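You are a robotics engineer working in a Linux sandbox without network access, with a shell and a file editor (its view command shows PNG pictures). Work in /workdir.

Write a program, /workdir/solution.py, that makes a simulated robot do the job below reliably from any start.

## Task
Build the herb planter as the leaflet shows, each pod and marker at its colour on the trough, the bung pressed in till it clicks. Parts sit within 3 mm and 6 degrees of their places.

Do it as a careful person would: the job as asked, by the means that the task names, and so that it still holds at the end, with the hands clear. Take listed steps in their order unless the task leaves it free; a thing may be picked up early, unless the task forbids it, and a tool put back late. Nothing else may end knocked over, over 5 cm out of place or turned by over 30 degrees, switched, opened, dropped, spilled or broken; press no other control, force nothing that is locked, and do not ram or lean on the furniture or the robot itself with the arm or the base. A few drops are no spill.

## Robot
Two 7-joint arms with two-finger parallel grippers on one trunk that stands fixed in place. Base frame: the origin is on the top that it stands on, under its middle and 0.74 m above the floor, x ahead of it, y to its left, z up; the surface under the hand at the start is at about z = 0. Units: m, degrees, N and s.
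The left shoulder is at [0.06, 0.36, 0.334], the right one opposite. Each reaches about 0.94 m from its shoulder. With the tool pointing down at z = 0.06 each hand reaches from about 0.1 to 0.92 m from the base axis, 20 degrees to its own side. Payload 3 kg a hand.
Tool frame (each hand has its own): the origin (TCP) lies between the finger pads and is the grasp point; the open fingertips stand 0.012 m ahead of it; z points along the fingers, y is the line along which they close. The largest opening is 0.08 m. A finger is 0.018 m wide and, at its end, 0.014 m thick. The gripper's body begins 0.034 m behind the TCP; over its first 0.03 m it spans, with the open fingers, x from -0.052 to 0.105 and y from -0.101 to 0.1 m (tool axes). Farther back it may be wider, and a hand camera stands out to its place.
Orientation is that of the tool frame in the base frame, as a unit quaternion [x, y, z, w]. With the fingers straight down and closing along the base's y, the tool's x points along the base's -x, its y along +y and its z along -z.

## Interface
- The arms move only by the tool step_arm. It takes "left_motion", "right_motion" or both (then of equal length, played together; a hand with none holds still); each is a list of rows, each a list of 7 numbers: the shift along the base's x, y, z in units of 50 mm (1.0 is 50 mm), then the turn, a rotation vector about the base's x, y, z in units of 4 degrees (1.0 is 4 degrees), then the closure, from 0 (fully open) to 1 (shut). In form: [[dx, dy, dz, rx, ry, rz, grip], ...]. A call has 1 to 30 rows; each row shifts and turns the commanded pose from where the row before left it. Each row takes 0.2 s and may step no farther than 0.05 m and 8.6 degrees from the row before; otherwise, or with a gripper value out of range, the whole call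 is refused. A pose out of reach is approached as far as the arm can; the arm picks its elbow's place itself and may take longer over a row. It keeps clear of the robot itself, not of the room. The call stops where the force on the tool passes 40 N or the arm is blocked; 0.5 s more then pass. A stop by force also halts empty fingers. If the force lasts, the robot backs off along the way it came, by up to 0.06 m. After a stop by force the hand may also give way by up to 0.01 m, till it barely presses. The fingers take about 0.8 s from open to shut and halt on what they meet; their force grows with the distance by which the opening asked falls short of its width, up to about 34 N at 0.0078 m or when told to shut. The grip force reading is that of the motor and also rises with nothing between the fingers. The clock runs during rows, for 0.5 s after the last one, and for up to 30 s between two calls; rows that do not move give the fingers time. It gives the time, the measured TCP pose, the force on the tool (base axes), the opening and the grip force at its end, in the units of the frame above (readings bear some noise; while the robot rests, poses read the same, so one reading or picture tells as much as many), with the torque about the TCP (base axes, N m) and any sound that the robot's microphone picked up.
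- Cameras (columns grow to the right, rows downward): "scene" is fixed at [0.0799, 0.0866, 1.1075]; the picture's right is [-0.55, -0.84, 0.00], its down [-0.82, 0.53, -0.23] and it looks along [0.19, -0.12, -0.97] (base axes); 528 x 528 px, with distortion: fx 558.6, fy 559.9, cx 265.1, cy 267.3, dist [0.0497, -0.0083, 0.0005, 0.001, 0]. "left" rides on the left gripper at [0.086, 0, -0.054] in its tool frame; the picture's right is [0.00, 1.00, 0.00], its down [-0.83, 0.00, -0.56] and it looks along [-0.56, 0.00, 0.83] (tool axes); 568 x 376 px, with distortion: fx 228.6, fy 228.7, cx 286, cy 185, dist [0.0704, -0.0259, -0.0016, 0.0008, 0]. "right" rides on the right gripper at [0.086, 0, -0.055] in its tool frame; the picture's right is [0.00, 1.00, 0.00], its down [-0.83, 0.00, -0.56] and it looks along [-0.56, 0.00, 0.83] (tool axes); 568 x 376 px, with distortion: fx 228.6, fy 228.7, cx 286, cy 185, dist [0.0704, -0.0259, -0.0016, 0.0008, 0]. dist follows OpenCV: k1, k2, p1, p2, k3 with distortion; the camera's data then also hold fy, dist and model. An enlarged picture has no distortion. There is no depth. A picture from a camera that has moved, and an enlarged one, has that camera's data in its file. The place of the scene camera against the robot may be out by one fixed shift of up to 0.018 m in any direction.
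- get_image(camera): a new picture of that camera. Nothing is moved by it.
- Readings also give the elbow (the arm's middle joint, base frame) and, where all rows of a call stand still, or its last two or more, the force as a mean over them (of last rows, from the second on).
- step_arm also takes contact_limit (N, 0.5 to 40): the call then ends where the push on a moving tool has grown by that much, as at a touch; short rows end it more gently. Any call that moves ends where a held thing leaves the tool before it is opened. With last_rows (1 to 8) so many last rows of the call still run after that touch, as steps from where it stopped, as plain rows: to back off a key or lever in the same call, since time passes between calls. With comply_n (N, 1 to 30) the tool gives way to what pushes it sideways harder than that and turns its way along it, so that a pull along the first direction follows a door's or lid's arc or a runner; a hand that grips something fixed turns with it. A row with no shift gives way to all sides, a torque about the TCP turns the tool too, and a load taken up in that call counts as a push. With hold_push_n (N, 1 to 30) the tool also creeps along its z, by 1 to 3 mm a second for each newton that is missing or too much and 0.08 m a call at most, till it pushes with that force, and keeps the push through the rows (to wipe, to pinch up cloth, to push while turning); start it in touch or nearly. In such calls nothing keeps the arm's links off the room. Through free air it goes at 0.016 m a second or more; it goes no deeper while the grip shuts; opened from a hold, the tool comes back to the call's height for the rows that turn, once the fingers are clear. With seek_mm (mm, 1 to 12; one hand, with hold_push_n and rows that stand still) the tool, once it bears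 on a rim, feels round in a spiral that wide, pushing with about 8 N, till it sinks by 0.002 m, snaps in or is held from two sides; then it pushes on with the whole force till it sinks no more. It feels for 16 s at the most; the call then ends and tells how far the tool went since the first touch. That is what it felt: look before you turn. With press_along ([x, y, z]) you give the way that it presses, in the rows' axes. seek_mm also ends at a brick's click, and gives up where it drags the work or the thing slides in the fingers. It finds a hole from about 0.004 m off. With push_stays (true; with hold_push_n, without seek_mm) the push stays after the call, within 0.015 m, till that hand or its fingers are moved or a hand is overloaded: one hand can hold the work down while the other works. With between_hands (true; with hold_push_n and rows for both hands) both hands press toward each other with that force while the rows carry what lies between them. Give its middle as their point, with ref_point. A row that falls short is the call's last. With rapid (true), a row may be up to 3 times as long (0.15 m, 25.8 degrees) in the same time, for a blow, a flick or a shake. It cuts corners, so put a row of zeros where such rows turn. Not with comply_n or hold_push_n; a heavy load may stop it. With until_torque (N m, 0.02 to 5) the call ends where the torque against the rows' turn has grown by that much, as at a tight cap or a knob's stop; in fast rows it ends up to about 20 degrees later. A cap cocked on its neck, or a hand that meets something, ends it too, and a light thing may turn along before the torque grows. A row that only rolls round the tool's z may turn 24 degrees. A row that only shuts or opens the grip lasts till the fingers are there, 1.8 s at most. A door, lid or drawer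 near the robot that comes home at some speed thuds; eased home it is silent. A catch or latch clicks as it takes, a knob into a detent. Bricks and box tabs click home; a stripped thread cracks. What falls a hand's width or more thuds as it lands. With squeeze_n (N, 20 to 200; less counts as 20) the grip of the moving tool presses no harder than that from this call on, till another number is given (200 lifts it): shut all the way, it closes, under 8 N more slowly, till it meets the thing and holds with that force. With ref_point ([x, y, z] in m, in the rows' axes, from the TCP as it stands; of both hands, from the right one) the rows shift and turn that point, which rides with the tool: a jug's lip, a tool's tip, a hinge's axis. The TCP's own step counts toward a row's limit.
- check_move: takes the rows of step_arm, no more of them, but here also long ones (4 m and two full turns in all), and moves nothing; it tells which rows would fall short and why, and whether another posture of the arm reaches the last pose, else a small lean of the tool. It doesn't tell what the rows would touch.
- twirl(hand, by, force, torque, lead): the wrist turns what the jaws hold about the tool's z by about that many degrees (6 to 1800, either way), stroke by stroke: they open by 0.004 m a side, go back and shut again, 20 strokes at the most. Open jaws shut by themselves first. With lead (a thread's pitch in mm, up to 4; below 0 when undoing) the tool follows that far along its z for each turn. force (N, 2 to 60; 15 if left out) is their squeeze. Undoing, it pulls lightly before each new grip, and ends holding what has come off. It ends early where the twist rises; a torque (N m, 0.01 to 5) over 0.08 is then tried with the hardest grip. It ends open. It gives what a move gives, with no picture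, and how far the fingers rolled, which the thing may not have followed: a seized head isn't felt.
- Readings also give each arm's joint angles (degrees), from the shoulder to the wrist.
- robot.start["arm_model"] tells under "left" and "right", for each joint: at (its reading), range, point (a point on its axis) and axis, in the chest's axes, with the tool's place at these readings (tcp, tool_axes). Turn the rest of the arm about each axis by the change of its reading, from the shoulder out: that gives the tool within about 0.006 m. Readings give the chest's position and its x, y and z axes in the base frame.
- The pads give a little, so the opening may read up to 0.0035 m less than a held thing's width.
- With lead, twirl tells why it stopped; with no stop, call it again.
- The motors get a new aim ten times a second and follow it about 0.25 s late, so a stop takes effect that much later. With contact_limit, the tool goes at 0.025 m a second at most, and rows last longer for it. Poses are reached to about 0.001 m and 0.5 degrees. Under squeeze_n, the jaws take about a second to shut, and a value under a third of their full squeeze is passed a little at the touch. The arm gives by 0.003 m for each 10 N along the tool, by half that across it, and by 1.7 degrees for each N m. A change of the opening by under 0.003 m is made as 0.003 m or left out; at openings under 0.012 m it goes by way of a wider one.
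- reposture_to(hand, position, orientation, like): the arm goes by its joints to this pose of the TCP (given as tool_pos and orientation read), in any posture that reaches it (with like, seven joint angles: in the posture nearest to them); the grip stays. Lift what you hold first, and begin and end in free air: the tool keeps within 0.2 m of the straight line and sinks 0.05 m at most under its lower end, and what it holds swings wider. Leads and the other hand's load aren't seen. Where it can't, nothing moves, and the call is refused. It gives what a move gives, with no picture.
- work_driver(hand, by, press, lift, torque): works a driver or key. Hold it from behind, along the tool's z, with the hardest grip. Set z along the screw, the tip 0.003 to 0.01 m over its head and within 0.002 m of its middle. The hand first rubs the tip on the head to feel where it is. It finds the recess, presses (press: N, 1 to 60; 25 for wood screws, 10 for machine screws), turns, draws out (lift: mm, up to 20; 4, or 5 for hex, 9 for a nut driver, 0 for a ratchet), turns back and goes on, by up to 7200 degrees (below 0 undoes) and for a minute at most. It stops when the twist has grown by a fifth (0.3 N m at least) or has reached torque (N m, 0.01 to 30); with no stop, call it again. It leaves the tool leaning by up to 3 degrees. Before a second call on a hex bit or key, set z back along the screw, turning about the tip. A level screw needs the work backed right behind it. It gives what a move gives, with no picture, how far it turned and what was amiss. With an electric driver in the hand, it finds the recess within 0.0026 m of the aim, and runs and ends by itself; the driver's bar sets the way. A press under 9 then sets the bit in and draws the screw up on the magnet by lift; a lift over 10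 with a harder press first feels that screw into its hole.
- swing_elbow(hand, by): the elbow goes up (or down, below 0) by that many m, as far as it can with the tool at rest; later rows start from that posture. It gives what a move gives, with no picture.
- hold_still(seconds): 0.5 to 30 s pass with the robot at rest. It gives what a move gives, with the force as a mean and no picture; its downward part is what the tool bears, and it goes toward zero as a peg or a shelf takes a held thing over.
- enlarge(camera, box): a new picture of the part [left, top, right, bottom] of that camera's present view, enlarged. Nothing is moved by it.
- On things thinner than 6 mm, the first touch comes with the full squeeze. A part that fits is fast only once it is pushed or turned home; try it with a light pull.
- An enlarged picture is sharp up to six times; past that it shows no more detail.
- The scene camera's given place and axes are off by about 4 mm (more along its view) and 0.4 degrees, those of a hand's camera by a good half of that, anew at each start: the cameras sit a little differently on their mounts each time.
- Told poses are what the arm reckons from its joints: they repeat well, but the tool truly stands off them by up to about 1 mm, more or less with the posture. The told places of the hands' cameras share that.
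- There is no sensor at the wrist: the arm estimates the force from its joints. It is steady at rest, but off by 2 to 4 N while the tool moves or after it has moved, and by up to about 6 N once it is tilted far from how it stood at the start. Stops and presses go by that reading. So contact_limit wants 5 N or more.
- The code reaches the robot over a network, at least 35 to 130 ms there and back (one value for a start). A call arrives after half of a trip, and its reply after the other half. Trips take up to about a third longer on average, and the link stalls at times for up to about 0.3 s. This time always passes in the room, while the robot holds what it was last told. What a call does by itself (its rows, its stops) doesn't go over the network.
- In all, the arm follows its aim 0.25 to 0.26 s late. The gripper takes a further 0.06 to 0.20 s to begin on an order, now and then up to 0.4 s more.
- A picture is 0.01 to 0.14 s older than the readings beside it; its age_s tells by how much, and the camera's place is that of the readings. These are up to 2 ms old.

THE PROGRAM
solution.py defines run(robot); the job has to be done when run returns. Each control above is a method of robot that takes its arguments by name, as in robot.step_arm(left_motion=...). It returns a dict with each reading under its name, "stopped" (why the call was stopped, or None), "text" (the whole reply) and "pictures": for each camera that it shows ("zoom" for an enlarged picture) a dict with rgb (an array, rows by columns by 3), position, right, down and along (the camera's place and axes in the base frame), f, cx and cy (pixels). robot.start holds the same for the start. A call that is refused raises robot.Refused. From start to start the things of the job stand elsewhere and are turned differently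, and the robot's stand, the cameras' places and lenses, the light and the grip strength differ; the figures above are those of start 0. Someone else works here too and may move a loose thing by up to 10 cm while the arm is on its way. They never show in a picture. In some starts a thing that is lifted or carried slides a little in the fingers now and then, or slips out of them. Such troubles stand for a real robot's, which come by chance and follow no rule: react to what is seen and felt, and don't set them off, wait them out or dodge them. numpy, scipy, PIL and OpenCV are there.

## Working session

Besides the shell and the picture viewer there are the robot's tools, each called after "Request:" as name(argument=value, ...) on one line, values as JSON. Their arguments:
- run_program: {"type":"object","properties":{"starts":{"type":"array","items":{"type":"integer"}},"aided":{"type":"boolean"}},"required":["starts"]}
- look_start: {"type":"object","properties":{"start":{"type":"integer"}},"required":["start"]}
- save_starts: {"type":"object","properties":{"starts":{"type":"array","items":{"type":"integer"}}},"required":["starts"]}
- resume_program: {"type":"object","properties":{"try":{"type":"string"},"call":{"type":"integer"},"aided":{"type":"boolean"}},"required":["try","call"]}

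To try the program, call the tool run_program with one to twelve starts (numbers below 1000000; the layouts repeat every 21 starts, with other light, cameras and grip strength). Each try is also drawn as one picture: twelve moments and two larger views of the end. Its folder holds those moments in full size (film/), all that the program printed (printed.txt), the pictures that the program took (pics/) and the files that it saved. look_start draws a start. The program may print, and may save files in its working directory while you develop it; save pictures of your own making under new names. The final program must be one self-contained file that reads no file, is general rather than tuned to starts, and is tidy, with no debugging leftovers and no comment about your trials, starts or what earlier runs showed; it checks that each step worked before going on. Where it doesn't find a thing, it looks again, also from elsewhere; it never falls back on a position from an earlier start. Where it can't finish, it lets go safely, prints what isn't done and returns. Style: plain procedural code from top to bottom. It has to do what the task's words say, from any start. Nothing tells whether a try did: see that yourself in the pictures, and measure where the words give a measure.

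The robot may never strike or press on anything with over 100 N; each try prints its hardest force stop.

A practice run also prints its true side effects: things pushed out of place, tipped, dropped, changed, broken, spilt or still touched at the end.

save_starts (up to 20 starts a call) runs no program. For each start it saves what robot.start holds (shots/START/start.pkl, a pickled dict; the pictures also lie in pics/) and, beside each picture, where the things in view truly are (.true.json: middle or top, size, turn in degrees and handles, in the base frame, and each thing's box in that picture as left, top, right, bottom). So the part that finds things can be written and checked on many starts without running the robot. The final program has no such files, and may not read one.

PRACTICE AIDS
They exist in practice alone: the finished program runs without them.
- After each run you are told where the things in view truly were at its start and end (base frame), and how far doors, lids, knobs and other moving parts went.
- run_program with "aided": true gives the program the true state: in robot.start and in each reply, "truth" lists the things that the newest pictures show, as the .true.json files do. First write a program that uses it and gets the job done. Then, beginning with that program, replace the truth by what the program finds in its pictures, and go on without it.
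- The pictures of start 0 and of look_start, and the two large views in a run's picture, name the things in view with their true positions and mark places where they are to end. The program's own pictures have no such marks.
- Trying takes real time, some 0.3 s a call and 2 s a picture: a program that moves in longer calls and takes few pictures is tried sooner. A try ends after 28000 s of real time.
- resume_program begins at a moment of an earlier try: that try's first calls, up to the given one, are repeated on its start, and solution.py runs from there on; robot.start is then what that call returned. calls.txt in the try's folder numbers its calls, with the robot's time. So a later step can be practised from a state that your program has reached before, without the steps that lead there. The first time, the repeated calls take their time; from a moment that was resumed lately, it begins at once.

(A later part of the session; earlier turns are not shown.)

```bash
cd /workdir && ls src dev runs | head -120 && wc -l src/*.py && cat dev/build.sh
```

```text
dev:
bounds.pkl
build.sh
c1.py
c2.py
c3.py
cols.pkl
d2.py
dims.py
e1.py
e2.py
e3.py
e4.py
e5.py
e6.py
e7.py
e8.py
ed.py
f1.py
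f2.py
f3.py
f4.py
f5.py
f6.py
f7.py
fits.pkl
lib.py
m1.py
m10.py
m2.py
m3.py
m4.py
m5.py
m6.py
m7.py
m8.py
m9.py
meas.py
mont.py
mont0.png
mont1.png
mont2.png
o1.txt
o2.txt
ov.py
p1.py
p2.py
p3.py
p4.py
p5.py
p6.py
p7.py
p8.py
p9.py
pa.txt
pall.sh
pb.txt
q1.py
q2.py
q3.py
r.py
resume.py
s1.py
s2.py
show.py
src_v0
src_v1
sv.py
t1.py
t2.py
tail.py
v.png
v1.png
v2.png
world0.pkl
world1.pkl
world11.pkl
world12.pkl
world14.pkl
world17.pkl
world3.pkl
world4.pkl
world5.pkl
world6.pkl
world8.pkl
world9.pkl
x1.py
x2.py
xlib.py

runs:
002_start1
003_start0
004_start0
005_start0
006_start0
007_start0
008_start0
009_start0
010_start0
011_start9
012_start0
012_start1
012_start11
012_start12
012_start14
012_start17
012_start3
012_start4
012_start5
012_start6
012_start8
012_start9
013_start0
014_start0
015_start0
016_start0
017_start0
018_start0
019_start0
    6 src/00_head.py
  154 src/10_math.py
  124 src/20_parts.py
   74 src/25_scene.py
   81 src/30_kin.py
  133 src/32_clear.py
  140 src/40_move.py
   75 src/50_cam.py
   71 src/55_colour.py
  192 src/60_fit.py
  216 src/65_find.py
  245 src/70_plan.py
   85 src/75_survey.py
  294 src/80_handle.py
  101 src/90_run.py
 1991 total
#!/bin/bash
# usage: build.sh [extra files]  -> solution.py
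cd /workdir
python3 - "$@" <<'P'
import glob,sys
s='\n\n'.join(open(f).read() for f in sorted(glob.glob('src/*.py')))
for f in sys.argv[1:]: s+=open(f).read()
open('solution.py','w').write(s)
compile(s,'solution.py','exec'); print(len(s.splitlines()),'lines')
P
```

```bash
cd /workdir && cat src/00_head.py src/10_math.py src/20_parts.py src/25_scene.py
```

```text
"""Builds the herb planter with two arms. Lengths are in mm and angles in degrees throughout."""
from functools import lru_cache

import cv2
import numpy as np
from scipy.spatial.transform import Rotation
# ---------------------------------------------------------------- small geometry

UP = np.array([0.0, 0.0, 1.0])
DOWN = np.diag([-1.0, 1.0, -1.0])


def unit(v):
    v = np.asarray(v, float)
    return v / np.maximum(np.linalg.norm(v, axis=-1, keepdims=True), 1e-12)


def rot(axis, degrees):
    """Rotation matrices about the axis 0, 1 or 2."""
    a = np.radians(np.asarray(degrees, float))
    m = np.zeros(a.shape + (3, 3))
    i, j = (axis + 1) % 3, (axis + 2) % 3
    m[..., axis, axis] = 1
    m[..., i, i] = m[..., j, j] = np.cos(a)
    m[..., j, i] = np.sin(a)
    m[..., i, j] = -np.sin(a)
    return m


def turn(vector):
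    return Rotation.from_rotvec(vector, degrees=True).as_matrix()


def turn_between(start, end):
    return Rotation.from_matrix(end[:3, :3] @ start[:3, :3].T).as_rotvec(degrees=True)


def frame(place=(0, 0, 0), axes=np.eye(3)):
    """4 x 4 poses from places and axes."""
    place, axes = np.asarray(place, float), np.asarray(axes, float)
    pose = np.zeros(np.broadcast_shapes(place.shape[:-1], axes.shape[:-2]) + (4, 4))
    pose[..., :3, :3], pose[..., :3, 3], pose[..., 3, 3] = axes, place, 1
    return pose


def inverse(pose):
    back = np.swapaxes(pose[..., :3, :3], -1, -2)
    return frame(-(back @ pose[..., :3, 3:])[..., 0], back)


def trued(pose):
    """The same pose without the rounding errors that pile up in its axes."""
    return frame(pose[:3, 3], Rotation.from_matrix(pose[:3, :3]).as_matrix())


def carry(pose, points):
    """Points given in a frame, expressed outside it."""
    points = np.asarray(points, float)
    if pose.ndim == 2:
        return points @ pose[:3, :3].T + pose[:3, 3]
    return points @ np.swapaxes(pose[..., :3, :3], -1, -2) + pose[..., None, :3, 3]


def shifted(pose, by):
    pose = pose.copy()
    pose[..., :3, 3] += by
    return pose


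def tip_onto(start, end):
    """The least rotation that takes one direction to another."""
    start, end = unit(start), unit(end)
    axis = np.cross(start, end)
    if np.linalg.norm(axis) < 1e-9:
        axis = np.cross(start, [0.8, 0.6, 0.01])
    return turn(unit(axis) * angle(start, end))


def angle(a, b):
    return np.degrees(np.arccos(np.clip((unit(a) * unit(b)).sum(-1), -1, 1)))


def heading(direction):
    return np.degrees(np.arctan2(direction[1], direction[0]))


def wrapped(degrees):
    return (degrees + 180) % 360 - 180


def box(low, high):
    low, high = np.array(low, float), np.array(high, float)
    return 'box', frame((low + high) / 2), (high - low) / 2


def drum(radius, bottom, top, x=0, y=0, top_radius=None):
    return 'drum', frame([x, y, (bottom + top) / 2]), np.array([radius, top_radius or radius, (top - bottom) / 2])


def placed(pose, solids):
    return [(shape, pose @ at, size) for shape, at, size in solids]


def distance(solids, points, cap=1000.0):
    """Signed distance from points to the nearest of some boxes and drums, up to a cap."""
    flat = points.reshape(-1, 3).astype(np.float32)
    best = np.full(len(flat), cap, np.float32)
    columns = np.ascontiguousarray(flat.T)
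    low, high = columns.min(1), columns.max(1)
    for shape, at, size in solids:
        reach = np.abs(at[:3, :3]) @ (size if shape == 'box' else [size[:2].max(), size[:2].max(), size[2]]) + cap
        if (at[:3, 3] - reach > high).any() or (at[:3, 3] + reach < low).any():
            continue
        near = np.abs(columns[0] - np.float32(at[0, 3])) < reach[0]
        near &= np.abs(columns[1] - np.float32(at[1, 3])) < reach[1]
        near &= np.abs(columns[2] - np.float32(at[2, 3])) < reach[2]
        index = np.flatnonzero(near)
        x, y, z = at[:3, :3].T @ (columns[:, index] - at[:3, 3:])
        if shape == 'drum':
            over = np.array([np.hypot(x, y) - np.interp(z, [-size[2], size[2]], size[:2]), np.abs(z) - size[2]])
        else:
            over = np.abs([x, y, z]) - size[:, None]
        gap = np.sqrt((np.maximum(over, 0) ** 2).sum(0)) + np.minimum(over.max(0), 0)
        best[index] = np.minimum(best[index], gap)
    return best.reshape(points.shape[:-1])


def ray_entry(solid, eye, directions):
    """How far rays go before they enter a solid; infinite where they miss it."""
    shape, at, size = solid
    start, way = (eye - at[:3, 3]) @ at[:3, :3], directions @ at[:3, :3] + 1e-12
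    one, two = (-size - start) / way, (size - start) / way
    near, far = np.minimum(one, two), np.maximum(one, two)
    if shape == 'box':
        depth = near.max(1)
        return np.where((depth <= far.min(1)) & (depth > 0), depth, np.inf)
    slope = (size[1] - size[0]) / (2 * size[2])
    radius, growth = size[:2].mean() + slope * start[2], slope * way[:, 2]
    a, b = (way[:, :2] ** 2).sum(1) - growth ** 2, way[:, :2] @ start[:2] - radius * growth
    c = start[:2] @ start[:2] - radius ** 2
    near, far, square = near[:, 2], far[:, 2], b * b - a * c
    side = (-b - np.sqrt(np.abs(square))) / (a + 1e-15)
    depth = np.where(a * near ** 2 + 2 * b * near + c <= 0, near,
                     np.where((square > 0) & (side >= near) & (side <= far), side, np.inf))
    return np.where(depth > 0, depth, np.inf)


def hidden(solids, eye, points):
    """Which points lie behind a solid, seen from the eye."""
    ranges = np.linalg.norm(points - eye, axis=1)
    directions = (points - eye) / ranges[:, None]
    covered = np.zeros(len(points), bool)
    if len(solids) and len(points):
        centres = np.array([at[:3, 3] for _, at, _ in solids]) - eye
        along = np.clip(centres @ directions.T, 0, ranges)
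        misses = (centres ** 2).sum(1)[:, None] - along * (2 * centres @ directions.T - along)
        for solid, miss in zip(solids, misses.min(1)):
            if miss < solid[2] @ solid[2]:
                covered |= ray_entry(solid, eye, directions) < ranges - 1
    return covered
# ---------------------------------------------------------------- the kit

HERBS = ('green', 'purple', 'yellow')
TOP = 72.0
MAT_TOP = 10.0
PITCH = 66.0


def slab(length, width, bottom, top, x=0, y=0):
    return box([x - length / 2, y - width / 2, bottom], [x + length / 2, y + width / 2, top])


def hole(radius, height, x=0, y=0):
    return 'mark', drum(radius, height - 0.02, height + 0.02, x, y)


# Each kind of part as coloured pieces, standing upright on its own origin. A mark is drawn on a face.
PIECES = {
    'trough': [('trough', slab(330, 105, TOP - 0.1, TOP)), ('mark', slab(200.7, 58.7, TOP, TOP + 0.02, 0, 8)),
               hole(7.18, TOP, -148, 8), hole(7.18, TOP, 148, 8), hole(10.9, TOP, -121, -30), hole(10.07, TOP, 121, -30)]
    + [('mark', slab(12.5, 4.5, TOP, TOP + 0.02, k * PITCH, -39)) for k in (-1, 0, 1)],
    'plate': [('cream', slab(199.8, 57.6, 0, 15))] + [hole(21.4, z, k * PITCH) for k in (-1, 0, 1) for z in (0, 15)],
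    'basket': [('black', drum(25.9, 47, 55)), ('black', drum(16.95, 0, 47, top_radius=21)),
               hole(19.45, 55)],
    'dome': [('cream', drum(8, 39, 51.6)), ('cream', drum(8, 51.6, 53, top_radius=6.5)), ('clear', drum(29.5, 0, 34)),
             ('clear', drum(29.5, 34, 39, top_radius=24))],
    'bung': [('orange', drum(13.75, 8, 20)), ('orange', drum(13.75, 20, 21, top_radius=12.75)),
             ('orange', drum(10.6, 1.5, 8)), ('orange', drum(9.1, 0, 1.5, top_radius=10.6))],
    'tube': [('teal', drum(7.2, 0, 84)), ('glass', drum(9.8, 0.3, 83.7))],
    'float': [('red', drum(6.25, 78, 100)), ('red', drum(2.5, 22, 78)), ('white', drum(6.5, 0, 22))],
    'post': [('wood', drum(7, 2, 158)), ('wood', drum(5.5, 0, 2, top_radius=7)), ('wood', drum(4, 158, 168.5)),
             ('wood', drum(4, 168.5, 170, top_radius=2.7))],
    'bar': [('white', slab(330, 32, 0, 13)), ('mark', slab(240, 8, 13.4, 13.42))]
    + [hole(4.57, z, x) for x in (-148, 148) for z in (0, 13)],
    'leaflet': [('cream', slab(420, 0.2, 5, 315))],
}
for herb in HERBS:
    PIECES[herb + ' pod'] = [(herb, drum(17.4, 54, 62)), (herb, drum(17.4, 62, 63, top_radius=16.3)),
                             ('brown', drum(17.38, 43, 54)), ('brown', drum(13.6, 1, 43, top_radius=17.38)),
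                             ('brown', drum(12.5, 0, 1, top_radius=13.6))]
    PIECES[herb + ' marker'] = [(herb, slab(33.8, 3.9, 16, 46)), (herb, slab(12, 3.9, 0, 16))]


def solids_of(kind):
    return [solid for colour, solid in PIECES[kind] if colour != 'mark']


@lru_cache(None)
def corners_of(kind):
    """The corners of the box that just holds a part."""
    halves = [(at[:3, 3], size if shape == 'box' else np.array([size[:2].max(), size[:2].max(), size[2]]))
              for shape, at, size in solids_of(kind)]
    ends = np.min([middle - half for middle, half in halves], 0), np.max([middle + half for middle, half in halves], 0)
    return np.array([[ends[i][0], ends[j][1], ends[k][2]] for i in (0, 1) for j in (0, 1) for k in (0, 1)])


def middle_of(kind):
    return corners_of(kind).mean(0)


def span_of(kind):
    return np.ptp(corners_of(kind), axis=0).max()


# The mat, the stands of the lamp bar, the holders and what stands in them, in the frame of the trough as it is found.
GROUND = [box([-400, -141, -5], [385, 158, MAT_TOP])] + [slab(14, 24, 10, 48, u, 117.3) for u in (-125, 125)]
HOLDERS = ([drum(13, 10, 28, -290, 72), drum(13, 10, 28, -355, 72), drum(12, 10, 28, -355, -28), drum(15, 10, 28, -355, -93)]
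           + [slab(42, 14, 10, 27, -290, v) for v in (2, -53, -108)] + [drum(22, 10, 19, -225, v) for v in (-92.5, -17.5, 57.5)])
HOLDER_PLACES = {'post': [(-290, 72, 10), (-355, 72, 10)], 'float': [(-355, -28, 10)], 'tube': [(-355, -93, 10)],
                 'marker': [(-290, v, 11) for v in (2, -53, -108)], 'bar': [(0, 117.3, 49)]}
TROUGH_WALLS = [box([-165, -52.5, 0], [165, -21.4, TOP]), box([-165, 37.4, 0], [165, 52.5, TOP]), slab(330, 105, 0, 18),
                box([-165, -52.5, 0], [-100.4, 52.5, TOP]), box([100.4, -52.5, 0], [165, 52.5, TOP])]

# Where each kind belongs on the trough (the height of its bottom) and the height of the rim that it has to pass.
SEAT_HEIGHTS = {'plate': (66, TOP), 'basket': (35, 81), 'pod': (39, 90), 'dome': (81, 102), 'marker': (56, TOP),
                'bung': (64, TOP), 'tube': (18, TOP), 'float': (18, 102), 'post': (18, TOP), 'bar': (176, 188)}

# The tilts at which each kind can come to rest.
RESTS = {'trough': [0], 'plate': [0, 90], 'basket': [0, 80, 180], 'dome': [0, 90, 139], 'bung': [0, 68, 90, 180], 'pod': [0, 86, 180],
         'tube': [0, 90], 'float': [0, 90], 'post': [0, 90], 'bar': [0, 90, 180], 'marker': [0, 90]}


def family(kind):
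    return kind.split()[-1]


def depth_of(kind):
    """How far a part goes down from the rim to its seat."""
    bottom, rim = SEAT_HEIGHTS[family(kind)]
    return rim - bottom


def is_round(kind):
    return solids_of(kind)[0][0] == 'drum'


@lru_cache(None)
def surface_of(kind, spacing=5.0):
    """Points all over a part's surface."""
    clouds = []
    for shape, at, size in solids_of(kind):
        steps = [np.linspace(-1, 1, int(2 * half / spacing) + 2) for half in size]
        if shape == 'box':
            cloud = np.stack(np.meshgrid(*steps), -1).reshape(-1, 3)
            cloud = cloud[np.abs(cloud).max(1) == 1] * size
        else:
            around = np.linspace(0, 2 * np.pi, 4 * int(1.5 * size[0] / spacing + 2), endpoint=False)
            rings = [(np.interp(z, [-1, 1], size[:2]), z * size[2]) for z in steps[2]]
            rings += [(share * size[k], z * size[2]) for k, z in enumerate((-1, 1)) for share in (0.3, 0.65)]
            cloud = np.array([(r * np.cos(a), r * np.sin(a), z) for r, z in rings for a in around])
        clouds.append(carry(at, cloud))
    return np.vstack(clouds)


def tilt_of(pose):
    return angle(pose[..., :3, 2], UP)


def resting(kind, tilt, yaw, spot):
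    """A part's pose with its middle over a spot and its lowest point at the spot's height."""
    axes = rot(2, yaw) @ rot(0, tilt)
    place = np.array(spot, float) - axes @ middle_of(kind)
    place[2] = spot[2] - (surface_of(kind) @ axes[2]).min()
    return frame(place, axes)
# ---------------------------------------------------------------- what stands where

# What is known at the moment: the robot's last readings, the hands' state and the things' poses.
now = {}

# The robot's own fixed parts, the table, and a layer over the table that travelling hands stay out of.
BODY = ([box([-160, -35, 90], [82, 35, 150]), drum(52, 0, 100), box([-400, -35, 100], [30, 35, 450]),
         box([-400, -50, 450], [-40, 50, 1100])]
        + [solid for y in (-360, 360) for solid in (drum(78, 0, 145, 60, y), box([-100, y - 92, 0], [76, y + 92, 14]))])
TABLE = box([-400, -1200, -100], [1000, 1200, 0])
LAYER = box([100, -700, 0], [700, 500, 76])

# Room left for the kit and the leaflet until they have been seen.
UNSEEN = [box([140, -600, 0], [520, 400, 110]), box([320, 80, 0], [460, 400, 185]), box([520, -450, 0], [800, 300, 200]),
          box([570, -450, 0], [800, 300, 320])]


class Setback(Exception):
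    """Something did not go as planned, and the step has to be tried afresh."""


def things_around(part=None):
    """The trough and the parts whose places are known, but for one, as solids."""
    solids = [] if now['trough'] is None else placed(now['trough'], TROUGH_WALLS)
    for other in now['parts']:
        if other is not part and other['pose'] is not None:
            solids += placed(other['pose'], solids_of(other['kind']))
    return solids


def solids_around(part=None):
    return [TABLE] + BODY + now['fixtures'] + things_around(part)


def support_gap(part, pose):
    """How far a part in this pose floats over what could bear it; negative where it sinks in."""
    if part['bound for'] and sits_at(part['bound for'], pose):
        return 0
    bearers = [TABLE] + placed(now['mat'], GROUND) + things_around(part)
    return distance(bearers, carry(pose, surface_of(part['kind'])), 30).min()


def settled(part):
    """The pose in which a part that has been let go comes to rest."""
    kind, pose = part['kind'], part['pose']
    tilt = min(RESTS[family(kind)], key=lambda rest: abs(rest - tilt_of(pose)))
    axes = tip_onto(pose[:3, 2], rot(2, heading(pose[:3, 2])) @ rot(1, tilt) @ UP) @ pose[:3, :3]
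    rest = frame(carry(pose, middle_of(kind)) - axes @ middle_of(kind), axes)
    return shifted(rest, -UP * support_gap(part, rest))


def seat_pose(step):
    return now['trough'] @ frame([*step['place'], SEAT_HEIGHTS[family(step['kind'])][0]])


def sits_at(step, pose):
    """Whether a part in this pose has both of its ends at a step's seat, as nearly as the cameras can tell."""
    kind, on_seat = step['kind'], inverse(seat_pose(step)) @ pose
    ends = np.outer([0, 1], [0, 0, corners_of(kind)[-1, 2]]) if is_round(kind) else corners_of(kind)
    misses = [np.linalg.norm(carry(on_seat, ends @ rot(2, half_turn)) - ends, axis=1) for half_turn in (0, 180)]
    return tilt_of(on_seat) < 5 and any(miss.mean() < 3.5 and miss.max() < 6 for miss in misses)


def load_balls(kind, in_hand):
    points = carry(in_hand, surface_of(kind, 11.0))
    return np.hstack([points, np.full((len(points), 1), 2.0)])


def set_trough(pose):
    """Notes the trough's pose; the parts that sit on it go along."""
    for part in now['parts']:
        if part['seat'] is not None:
            part['pose'] = pose @ inverse(now['trough']) @ part['pose']
    now['trough'] = pose
```

```bash
cd /workdir && cat src/30_kin.py src/32_clear.py src/40_move.py src/50_cam.py
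```

```text
# ---------------------------------------------------------------- the arms' kinematics

HANDS = ('left', 'right')
OTHER = {'left': 'right', 'right': 'left'}
SHOULDER = {'left': np.array([60.0, 360.0, 334.0]), 'right': np.array([60.0, -360.0, 334.0])}
SIGNS = {'left': np.array([-1, 1, -1, 1, -1, 1, -1]), 'right': np.ones(7)}
JOINT_LOW = np.array([-164.0, -99, -164, 6, -164, -33, -209])
JOINT_HIGH = np.array([164.0, 99, 164, 174, 164, 179, 119])
REST = np.array([30.0, -25, -80, 110, 0, 105, -30])
FOLDED = np.array([0.0, -30, 0, 115, 0, 95, -30])
UPPER_ARM = np.array([82.5, 0, 316])
FOREARM = np.array([-82.5, 0, 384])
WRIST_TO_TCP = np.array([-88, 0, 207.1])


def link_frames(hand, joints):
    """Poses of the shoulder, upper arm, elbow, forearm, wrist and tool."""
    q = np.moveaxis(np.asarray(joints, float) * SIGNS[hand], -1, 0)
    shoulder = frame(SHOULDER[hand], rot(2, q[0]))
    upper = shoulder @ frame(axes=rot(1, q[1]) @ rot(2, q[2]))
    elbow = upper @ frame(UPPER_ARM, rot(1, q[3]))
    fore = elbow @ frame(FOREARM, rot(2, q[4]))
    wrist = fore @ frame(axes=rot(1, q[5]))
    return [shoulder, upper, elbow, fore, wrist, wrist @ frame(WRIST_TO_TCP, rot(2, q[6]))]


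def tool_at(hand, joints):
    return link_frames(hand, joints)[-1]


def joint_room(joints):
    return np.minimum(joints - JOINT_LOW, JOINT_HIGH - joints).min(-1)


def postures(hand, pose, last=np.arange(-201.0, 112, 4)):
    """All postures within the joints' ranges that give a tool pose, for these angles of the last joint."""
    q7 = np.asarray(last, float) * SIGNS[hand][6]
    axes = pose[:3, :3] @ rot(2, -q7)
    back = SHOULDER[hand] - (pose[:3, 3] - axes @ WRIST_TO_TCP)
    a, b = np.linalg.norm(UPPER_ARM), np.linalg.norm(FOREARM)
    bend = ((back ** 2).sum(1) - a * a - b * b) / (2 * a * b)
    q4 = np.degrees(np.arccos(np.clip(bend, -1, 1))) + angle(UPPER_ARM, FOREARM)
    in_elbow = -rot(1, -q4) @ UPPER_ARM - FOREARM
    in_wrist = np.einsum('nji,nj->ni', axes, back)
    sine = -in_wrist[:, 1] / in_elbow[:, 0]
    valid = (np.abs(bend) < 1) & (np.abs(sine) < 1)
    found = []
    first = np.degrees(np.arcsin(np.clip(sine, -1, 1)))
    for q5 in (first, wrapped(180 - first)):
        q6 = np.degrees(np.arctan2(np.cos(np.radians(q5)) * in_elbow[:, 0], in_elbow[:, 2])
                        - np.arctan2(in_wrist[:, 0], in_wrist[:, 2]))
        m = axes @ rot(1, -q6) @ rot(2, -q5) @ rot(1, -q4)
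        for side in (1, -1):
            q1 = np.degrees(np.arctan2(side * m[:, 1, 2], side * m[:, 0, 2]))
            q2 = side * np.degrees(np.arccos(np.clip(m[:, 2, 2], -1, 1)))
            q3 = np.degrees(np.arctan2(side * m[:, 2, 1], -side * m[:, 2, 0]))
            found.append(np.stack([q1, q2, q3, q4, q5, wrapped(q6), q7], 1)[valid] * SIGNS[hand])
    found = np.concatenate(found)
    return found[joint_room(found) > 0]


def follow(hand, joints, poses):
    """The postures that small joint steps lead to along some tool poses, or None where they can't."""
    q, track = np.array(joints, float), []
    for pose in poses:
        for _ in range(12):
            tools = tool_at(hand, q + np.vstack([np.zeros(7), np.eye(7) * 0.01]))
            miss = np.concatenate([pose[:3, 3] - tools[0, :3, 3], 4 * turn_between(tools[0], pose)])
            if np.linalg.norm(miss) < 0.3:
                break
            spin = tools[1:, :3, :3] @ tools[0, :3, :3].T
            rates = 100 * np.hstack([tools[1:, :3, 3] - tools[0, :3, 3], 4 * np.degrees(spin[:, [2, 0, 1], [1, 2, 0]])])
            free = np.clip(np.minimum(q - JOINT_LOW, JOINT_HIGH - q) / 10, 0.05, 1)[:, None] * rates
            step = free @ np.linalg.solve(rates.T @ free + 0.01 * np.eye(6), miss)
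            q = q + step * min(1, 12 / np.abs(step).max())
        else:
            return None
        if joint_room(q) < 1.5:
            return None
        track.append(q)
    return np.array(track)
# ---------------------------------------------------------------- keeping clear

# Balls (x, y, z, radius) that fill the links, in the frames of link_frames.
LINK_BALLS = [
    [(0, 0, -190, 62), (0, 0, -130, 62), (0, -35, -65, 62), (0, -65, 0, 64), (0, 0, 0, 64), (0, 65, 0, 64)],
    [(0, 35, 65, 62), (0, 0, 125, 62), (0, 0, 185, 62), (20, 0, 240, 62), (55, 35, 285, 58), (82, 55, 316, 60)],
    [(0, -55, 0, 60), (-40, -35, 40, 58), (-82, 0, 100, 60), (-82, 0, 160, 60)],
    [(0, 45, -180, 48), (0, 80, -130, 35), (0, 88, -80, 38), (0, 82, 0, 52), (0, 30, 0, 54)],
    [(0, 0, 0, 52), (-44, 0, 0, 48), (-88, 0, -35, 48), (-88, 0, 10, 48), (-88, 0, 55, 46)],
    [(0, 0, -135, 46), (0, -65, -125, 26), (0, 60, -112, 14), (0, 88, -105, 16)],
]
BALL_LINK = np.concatenate([[link] * len(balls) for link, balls in enumerate(LINK_BALLS)])
BALL_RADII = np.concatenate(LINK_BALLS)[:, 3]
PALM_BALLS = np.array(
    [(x, y, -42, 8) for x in (-12, 0, 12) for y in np.linspace(-92, 92, 19)]
    + [(0, y, z, 21) for z in (-60, -82) for y in np.linspace(-81, 81, 11)]
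    + [(x, y, -50, 6) for x in (-47, -36) for y in (-11, 0, 11)]
    + [(-41, y, z, 14) for y in (-5, 5) for z in (-62, -76)]
    + [(92, -8, -66, 20), (92, 8, -66, 20), (35, 0, -90, 9), (50, 0, -84, 9), (65, 0, -78, 9)], float)
FINGER_BALLS = np.array(
    [(x, y, 9, 3) for x in (-4, 0, 4) for y in (3, 7, 11.5)]
    + [(x, y, z, 3) for x in (-6.5, 0, 6.5) for y in (3, 11.5) for z in (6, 0, -5)]
    + [(x, y, z, 4) for x in (-7, 0, 7) for y, z in ((15, -12), (21, -20), (22, -28))]
    + [(x, y, z, 4) for x in (-7, 7) for y, z in ((12, -13), (17, -24))], float)
HULL_BALLS = np.array([(0, y, z, 25) for z in (-57, -84) for y in np.linspace(-78, 78, 5)]
                      + [(92, 0, -66, 26), (-41, 0, -62, 18)] + [(0, y, z, 11) for y in (-22, 22) for z in (2, -22)], float)


def finger_balls(opening):
    one = FINGER_BALLS + [0, opening / 2, 0, 0]
    return np.vstack([one, one * [1, -1, 1, 1]])


def ball_gap(solids, poses, balls, cap=40):
    """For each pose, the room between the balls that ride on it and the solids."""
    gaps = distance(solids, carry(poses, balls[:, :3]), cap + balls[:, 3].max()) - balls[:, 3]
    return np.minimum(gaps.min(-1), cap)


def arm_balls(hand, joints):
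    frames = link_frames(hand, joints)
    centres = [carry(at, np.array(balls, float)[:, :3]) for at, balls in zip(frames, LINK_BALLS)]
    return np.concatenate(centres, -2), frames[-1]


def pair_gap(centres, radii, others, other_radii):
    apart = np.linalg.norm(centres[..., :, None, :] - others[..., None, :, :], axis=-1)
    return (apart - radii[:, None] - other_radii).min((-1, -2))


def self_gap(hand, joints, other_joints, load=None):
    """For each posture, the room between the arm and the rest of the robot, less what the robot insists on."""
    centres, tools = arm_balls(hand, joints)
    others, other_tool = arm_balls(OTHER[hand], other_joints)
    others = np.vstack([others, carry(other_tool, HULL_BALLS[:, :3])])
    other_radii = np.concatenate([BALL_RADII, HULL_BALLS[:, 3] + 25])
    hull = HULL_BALLS if load is None else np.vstack([HULL_BALLS, load[::max(1, len(load) // 24)]])
    ends = np.concatenate([centres[:, BALL_LINK > 2], carry(tools, hull[:, :3])], 1)
    end_radii = np.concatenate([BALL_RADII[BALL_LINK > 2], hull[:, 3]])
    middle = (BALL_LINK == 1) | (BALL_LINK == 2)
    trunk = np.arange(len(BALL_LINK)) < 8
    return np.min([(distance(BODY, ends, 140) - end_radii).min(-1) - 4, pair_gap(ends, end_radii, others, other_radii),
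                   pair_gap(centres[:, middle], BALL_RADII[middle], others, other_radii) - 15,
                   pair_gap(ends, end_radii, centres[:, trunk], BALL_RADII[trunk])], 0) - 12


def arm_gap(hand, joints, solids, other_joints, load=None):
    """For each posture, the room between the arm's links and some solids or the rest of the robot."""
    moving = BALL_LINK > 0
    gap = (distance(solids, arm_balls(hand, joints)[0][:, moving], 110) - BALL_RADII[moving]).min(-1)
    return np.minimum(gap, self_gap(hand, joints, other_joints, load))


def posture_cost(hand, joints):
    """Low for a natural posture: elbow up, wrist not flipped, joints away from their ends."""
    elbow = link_frames(hand, joints)[2][..., 2, 3]
    room = np.minimum(joints - JOINT_LOW, JOINT_HIGH - joints)
    return ((np.maximum(0, 20 - room) ** 2).sum(-1) / 40 + np.maximum(0, 640 - elbow) / 30
            + np.abs(joints[..., [0, 2, 4]]).sum(-1) / 60 + np.maximum(0, 22 - joints[..., 3] + 30) / 3)


def joint_line(start, end):
    count = int(np.abs(end - start).sum() / 2.5) + 2
    return start + np.linspace(0, 1, count)[:, None] * (end - start)


def line_is_free(hand, start, end, scene, margin):
    """Whether the arm, with its hand and load, passes from one posture to another with this margin."""
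    joints = joint_line(start, end)
    tools = tool_at(hand, joints)
    if ball_gap(scene['solids'], tools, scene['balls']).min() < margin:
        return False
    return arm_gap(hand, joints[::2], scene['solids'], scene['other'], scene['load']).min() >= margin


def joint_route(hand, start, end, scene):
    """Postures to pass through from start to end, or None."""
    ends = np.array([start, end])
    room = min(ball_gap(scene['solids'], tool_at(hand, ends), scene['balls']).min(),
               arm_gap(hand, ends, scene['solids'], scene['other'], scene['load']).min())
    margin = min(14, room - 3)
    if line_is_free(hand, start, end, scene, margin):
        return [end]
    tools = tool_at(hand, ends)
    for rise in (30, 70, 120, 180):
        height = tools[:, 2, 3].max() + rise
        tracks = [follow(hand, q, [shifted(tool, UP * (height - tool[2, 3]) * k / 4) for k in range(1, 5)])
                  for q, tool in zip(ends, tools)]
        stops = [track[-1] for track in tracks if track is not None]
        for middle in [[stop] for stop in stops] + [stops]:
            route = [start] + middle + [end]
            if all(line_is_free(hand, a, b, scene, margin) for a, b in zip(route, route[1:])):
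                return route[1:]
    folded = [np.concatenate([q[:1], FOLDED[1:6], q[6:]]) for q in ends]
    for middle in ([(folded[0] + folded[1]) / 2], folded[:1], folded[1:], folded):
        route = [start] + middle + [end]
        if all(line_is_free(hand, a, b, scene, margin) for a, b in zip(route, route[1:])):
            return route[1:]
    chance = np.random.default_rng(0)
    trees = [[[start]], [[end]]]
    for attempt in range(300):
        tree, far_tree = trees[attempt % 2], trees[1 - attempt % 2]
        aim = start + chance.random() * (end - start) + chance.normal(0, 15 + attempt / 6, 7)
        aim = np.clip(aim, JOINT_LOW + 8, JOINT_HIGH - 8)
        branch = min(tree, key=lambda path: np.abs(path[-1] - aim).sum())
        if tool_at(hand, aim)[2, 3] > 700 or not line_is_free(hand, branch[-1], aim, scene, margin):
            continue
        tree.append(branch + [aim])
        for path in sorted(far_tree, key=lambda path: np.abs(path[-1] - aim).sum())[:3]:
            if line_is_free(hand, aim, path[-1], scene, margin):
                route = tree[-1] + path[::-1]
                return (route if attempt % 2 == 0 else route[::-1])[1:]
    return None
# ---------------------------------------------------------------- moving

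def note(reply):
    if 'left_tool_pos' in reply:
        now['readings'] = reply
        now['seen tool'] = {}
        now['heard'] += str(reply.get('heard', ''))
    return reply


def reading(hand, name):
    return np.array(now['readings'][hand + '_' + name], float)


def joints_of(hand):
    return reading(hand, 'joint angles')


def opening_of(hand):
    return 1000 * float(reading(hand, 'opening'))


def tool_of(hand):
    """The tool's pose; a picture taken since the last move tells it more finely than the readings."""
    if hand in now['seen tool']:
        return now['seen tool'][hand]
    return frame(1000 * reading(hand, 'tool_pos') + now['tool offset'][hand],
                 Rotation.from_quat(reading(hand, 'orientation')).as_matrix())


def aim_of(hand):
    """The commanded pose, round which the tool scatters by some tenths of a mm and up to half a degree."""
    return shifted(now['aim'][hand], now['tool offset'][hand])


def play(hand, rows, **options):
    """Runs rows of shifts (mm) and turns (degrees) and keeps track of the commanded pose; gives the reason for a stop."""
    rows = np.array(rows, float)
    rows[:, :3] = np.diff(rows[:, :3].cumsum(0).round(1), axis=0, prepend=0)
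    for batch in np.split(rows, range(30, len(rows), 30)):
        motion = [[*(row[:3] / 50).tolist(), *(row[3:] / 4).tolist(), now['closure'][hand]] for row in batch]
        stopped = note(now['robot'].step_arm(**{hand + '_motion': motion}, **options))['stopped']
        path = [now['aim'][hand]]
        for step in np.repeat(batch / 8, 8, axis=0):
            path.append(frame(path[-1][:3, 3] + step[:3], turn(step[3:]) @ path[-1][:3, :3]))
        reached = shifted(tool_of(hand), -now['tool offset'][hand])
        nearest = min(path, key=lambda pose: np.linalg.norm((pose - reached)[:3, 3]))
        astray = np.linalg.norm((nearest - reached)[:3, 3]) > 2 or 'measured' in (stopped or '') or 'hold_push_n' in options
        now['aim'][hand] = reached if astray else nearest if stopped else path[-1]
        if stopped:
            return stopped
    return None


def rows_to(start, end, stride):
    step = np.concatenate([end[:3, 3] - start[:3, 3], turn_between(start, end)])
    count = int(np.ceil(max(1, np.linalg.norm(step[:3]) / stride, np.linalg.norm(step[3:]) / 5)))
    return [step / count] * count


def set_jaws(hand, opening, **options):
    now['closure'][hand] = float(np.clip(1 - opening / 80, 0, 1))
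    return play(hand, [np.zeros(6)] * (5 if opening else 7), **options)


def scene_for(hand, opening=None, other=None):
    """What a moving arm has to reckon with."""
    part = now['held'][hand]
    load = None if part is None else load_balls(part['kind'], part['in hand'])
    balls = [PALM_BALLS, finger_balls(opening_of(hand) if opening is None else opening)]
    return {'solids': solids_around(part) + [LAYER], 'load': load, 'other': joints_of(OTHER[hand]) if other is None else other,
            'balls': np.vstack(balls + ([] if load is None else [load]))}


def glide(hand, tools):
    """Takes the tool through some poses by rows; tells whether it got to the last."""
    stops = [now['aim'][hand], *tools]
    play(hand, [row for start, end in zip(stops, stops[1:]) for row in rows_to(start, end, 30)] + [np.zeros(6)] * 2)
    return np.linalg.norm((tool_of(hand) - tools[-1])[:3, 3]) < 5


def swing(hand, joints):
    """Goes to a posture by the joints, in legs short enough for the tool to stay near a straight line. Where the
    robot refuses that, the tool takes the same way by rows."""
    start = joints_of(hand)
    tools = tool_at(hand, joint_line(start, joints))
    places, pose = tools[:, :3, 3], tools[-1]
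    chord = places[0] + np.linspace(0, 1, len(places))[:, None] * (places[-1] - places[0])
    if np.linalg.norm(places - chord, axis=1).max() > 150 or places[:, 2].min() < places[[0, -1], 2].min() - 30:
        return swing(hand, (start + joints) / 2) and swing(hand, joints)
    try:
        reply = note(now['robot'].reposture_to(hand=hand, position=(pose[:3, 3] / 1000).tolist(), like=joints.tolist(),
                                               orientation=Rotation.from_matrix(pose[:3, :3]).as_quat().tolist()))
        now['aim'][hand] = shifted(tool_of(hand), -now['tool offset'][hand]) if reply['stopped'] else pose
        return not reply['stopped']
    except now['robot'].Refused:
        return glide(hand, tools[::-3][::-1])


def miss_cost(hand, joints):
    """High for postures that put the hand about where it has failed before."""
    marks = np.array([(0, 0, -150), (60, 0, 0)])
    places = carry(tool_at(hand, joints), marks)
    return sum(25 * (np.linalg.norm(places - carry(tool, marks), axis=-1).max(-1) < 32) for tool in now['missed'][hand])


def travel(hand, joints):
    """Goes to a posture through free air; the other arm makes way where it has to."""
    if np.abs(joints - joints_of(hand)).max() < 1:
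        return True
    scene = scene_for(hand)
    in_the_way = self_gap(hand, joint_line(joints_of(hand), joints)[::2], scene['other'], scene['load']).min() < 90
    if in_the_way and joints is not REST and np.abs(scene['other'] - REST).max() > 10:
        travel(OTHER[hand], REST)
        scene = scene_for(hand)
    route = joint_route(hand, joints_of(hand), joints, scene)
    if route is not None and all(swing(hand, stop) for stop in route):
        return True
    now['missed'][hand].append(tool_at(hand, joints))
    return False


def best_posture(hand, poses, costs=None):
    """The handiest free posture that gives one of these tool poses, or None."""
    scene = scene_for(hand, other=REST)
    poses = np.array(poses)
    costs = np.zeros(len(poses)) if costs is None else np.array(costs, float)
    free = ball_gap(scene['solids'], poses, scene['balls']) > 17
    options = [(postures(hand, pose, np.arange(-197.0, 108, 8)), cost) for pose, cost in zip(poses[free], costs[free])]
    if not options:
        return None
    joints = np.concatenate([found for found, _ in options])
    costs = np.concatenate([np.full(len(found), cost) for found, cost in options])
    costs = costs + posture_cost(hand, joints) + miss_cost(hand, joints) + np.abs(joints - joints_of(hand)).max(-1) / 60
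    joints = joints[np.argsort(costs)][:400]
    joints = joints[joint_room(joints) > 4]
    if not len(joints):
        return None
    joints = joints[arm_gap(hand, joints, scene['solids'], REST, scene['load']) > 17]
    return joints[0] if len(joints) else None
# ---------------------------------------------------------------- taking pictures

MOUNT = {hand: frame([85.65, 0, height], rot(2, 90) @ rot(0, -34.2)) for hand, height in (('left', -54.6), ('right', -53.7))}


def camera_of(view):
    return view['told'] @ now['camera fix'][view['hand']]


def project(view, points, camera=None):
    local = carry(inverse(camera_of(view) if camera is None else camera), points)
    return view['centre'] + view['f'] * local[..., :2] / np.maximum(local[..., 2:], 1e-3)


def rays(view, pixels):
    flat = (np.asarray(pixels, float) - view['centre']) / view['f']
    return unit(np.concatenate([flat, np.ones(flat.shape[:-1] + (1,))], -1) @ camera_of(view)[:3, :3].T)


def in_picture(view, pixels, border=2):
    return ((pixels > border) & (pixels < np.array(view['rgb'].shape[1::-1]) - 1 - border)).all(-1)


def make_view(hand, picture, opening):
    axes = Rotation.from_matrix(np.array([picture['right'], picture['down'], picture['along']]).T).as_matrix()
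    told = frame(1000 * np.array(picture['position']), axes)
    return {'hand': hand, 'told': told, 'tool': told @ inverse(MOUNT[hand]), 'opening': opening, 'f': picture['f'],
            'centre': np.array([picture['cx'], picture['cy']]), 'rgb': np.asarray(picture['rgb']),
            'smooth': cv2.GaussianBlur(np.float32(picture['rgb']), (0, 0), 0.7)}


def photograph(hand, window):
    """An enlarged picture of a window (left, top, right, bottom) of a hand's camera."""
    picture = now['robot'].enlarge(camera=hand, box=[float(v) for v in window])['pictures']['zoom']
    view = make_view(hand, picture, opening_of(hand))
    now['seen tool'][hand] = view['tool']
    now['tool offset'][hand] = view['tool'][:3, 3] - 1000 * reading(hand, 'tool_pos')
    return view


def close_up(hand, points, spare=8):
    """A picture that just takes in these points, with some mm to spare."""
    lens = now['lens'][hand]
    size = np.array(lens['rgb'].shape[1::-1], float)
    local = carry(inverse(tool_of(hand) @ MOUNT[hand] @ now['camera fix'][hand]), points)
    flat = np.clip(local[:, :2] / np.maximum(local[:, 2:], 10), -1.3, 1.3)
    square = (flat ** 2).sum(1, keepdims=True)
    pixels = [lens['cx'], lens['cy']] + lens['f'] * flat * (1 + lens['dist'][0] * square + lens['dist'][1] * square ** 2)
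    low, high = np.clip(pixels.min(0), 0, size), np.clip(pixels.max(0), 0, size)
    extent = high - low + 2 * spare * lens['f'] / max(np.median(local[:, 2]), 60)
    half = size / 2 * np.clip((extent / size).max(), 1 / 6, 1)
    middle = np.clip((low + high) / 2, half, size - half)
    return photograph(hand, np.concatenate([np.maximum(middle - half, 0), np.minimum(middle + half, size)]))


def wide_views(hand):
    """Two pictures that cover all that a hand's camera sees beyond its fingers."""
    height, width = now['lens'][hand]['rgb'].shape[:2]
    return [photograph(hand, [left, 0, left + width * 2 // 3, height * 2 // 3]) for left in (0, width - width * 2 // 3)]


def aim_camera(hand, target, bearing, slant, reach, leeway=25):
    """Brings a hand's camera to look at a point: toward a bearing, slanting from the vertical, from a distance."""
    poses, costs = [], []
    for swerve in np.arange(-leeway, leeway + 1, 12.5 if leeway < 60 else 20):
        for lean, back in ((0, 0), (-10, 0), (10, 0), (0, 50), (-10, 50), (20, 50)):
            sight = rot(2, bearing + swerve) @ rot(1, -slant - lean) @ -UP
            axes = rot(2, bearing + swerve) @ rot(1, 21 - slant - lean) @ DOWN
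            poses.append(frame(target - (reach + back) * sight - axes @ MOUNT[hand][:3, 3], axes))
            costs.append(3 * abs(swerve) / leeway + abs(lean) / 5 + back / 20)
    joints = best_posture(hand, poses, costs)
    if joints is None or not travel(hand, joints):
        return False
    play(hand, [np.zeros(6)])
    return True
```

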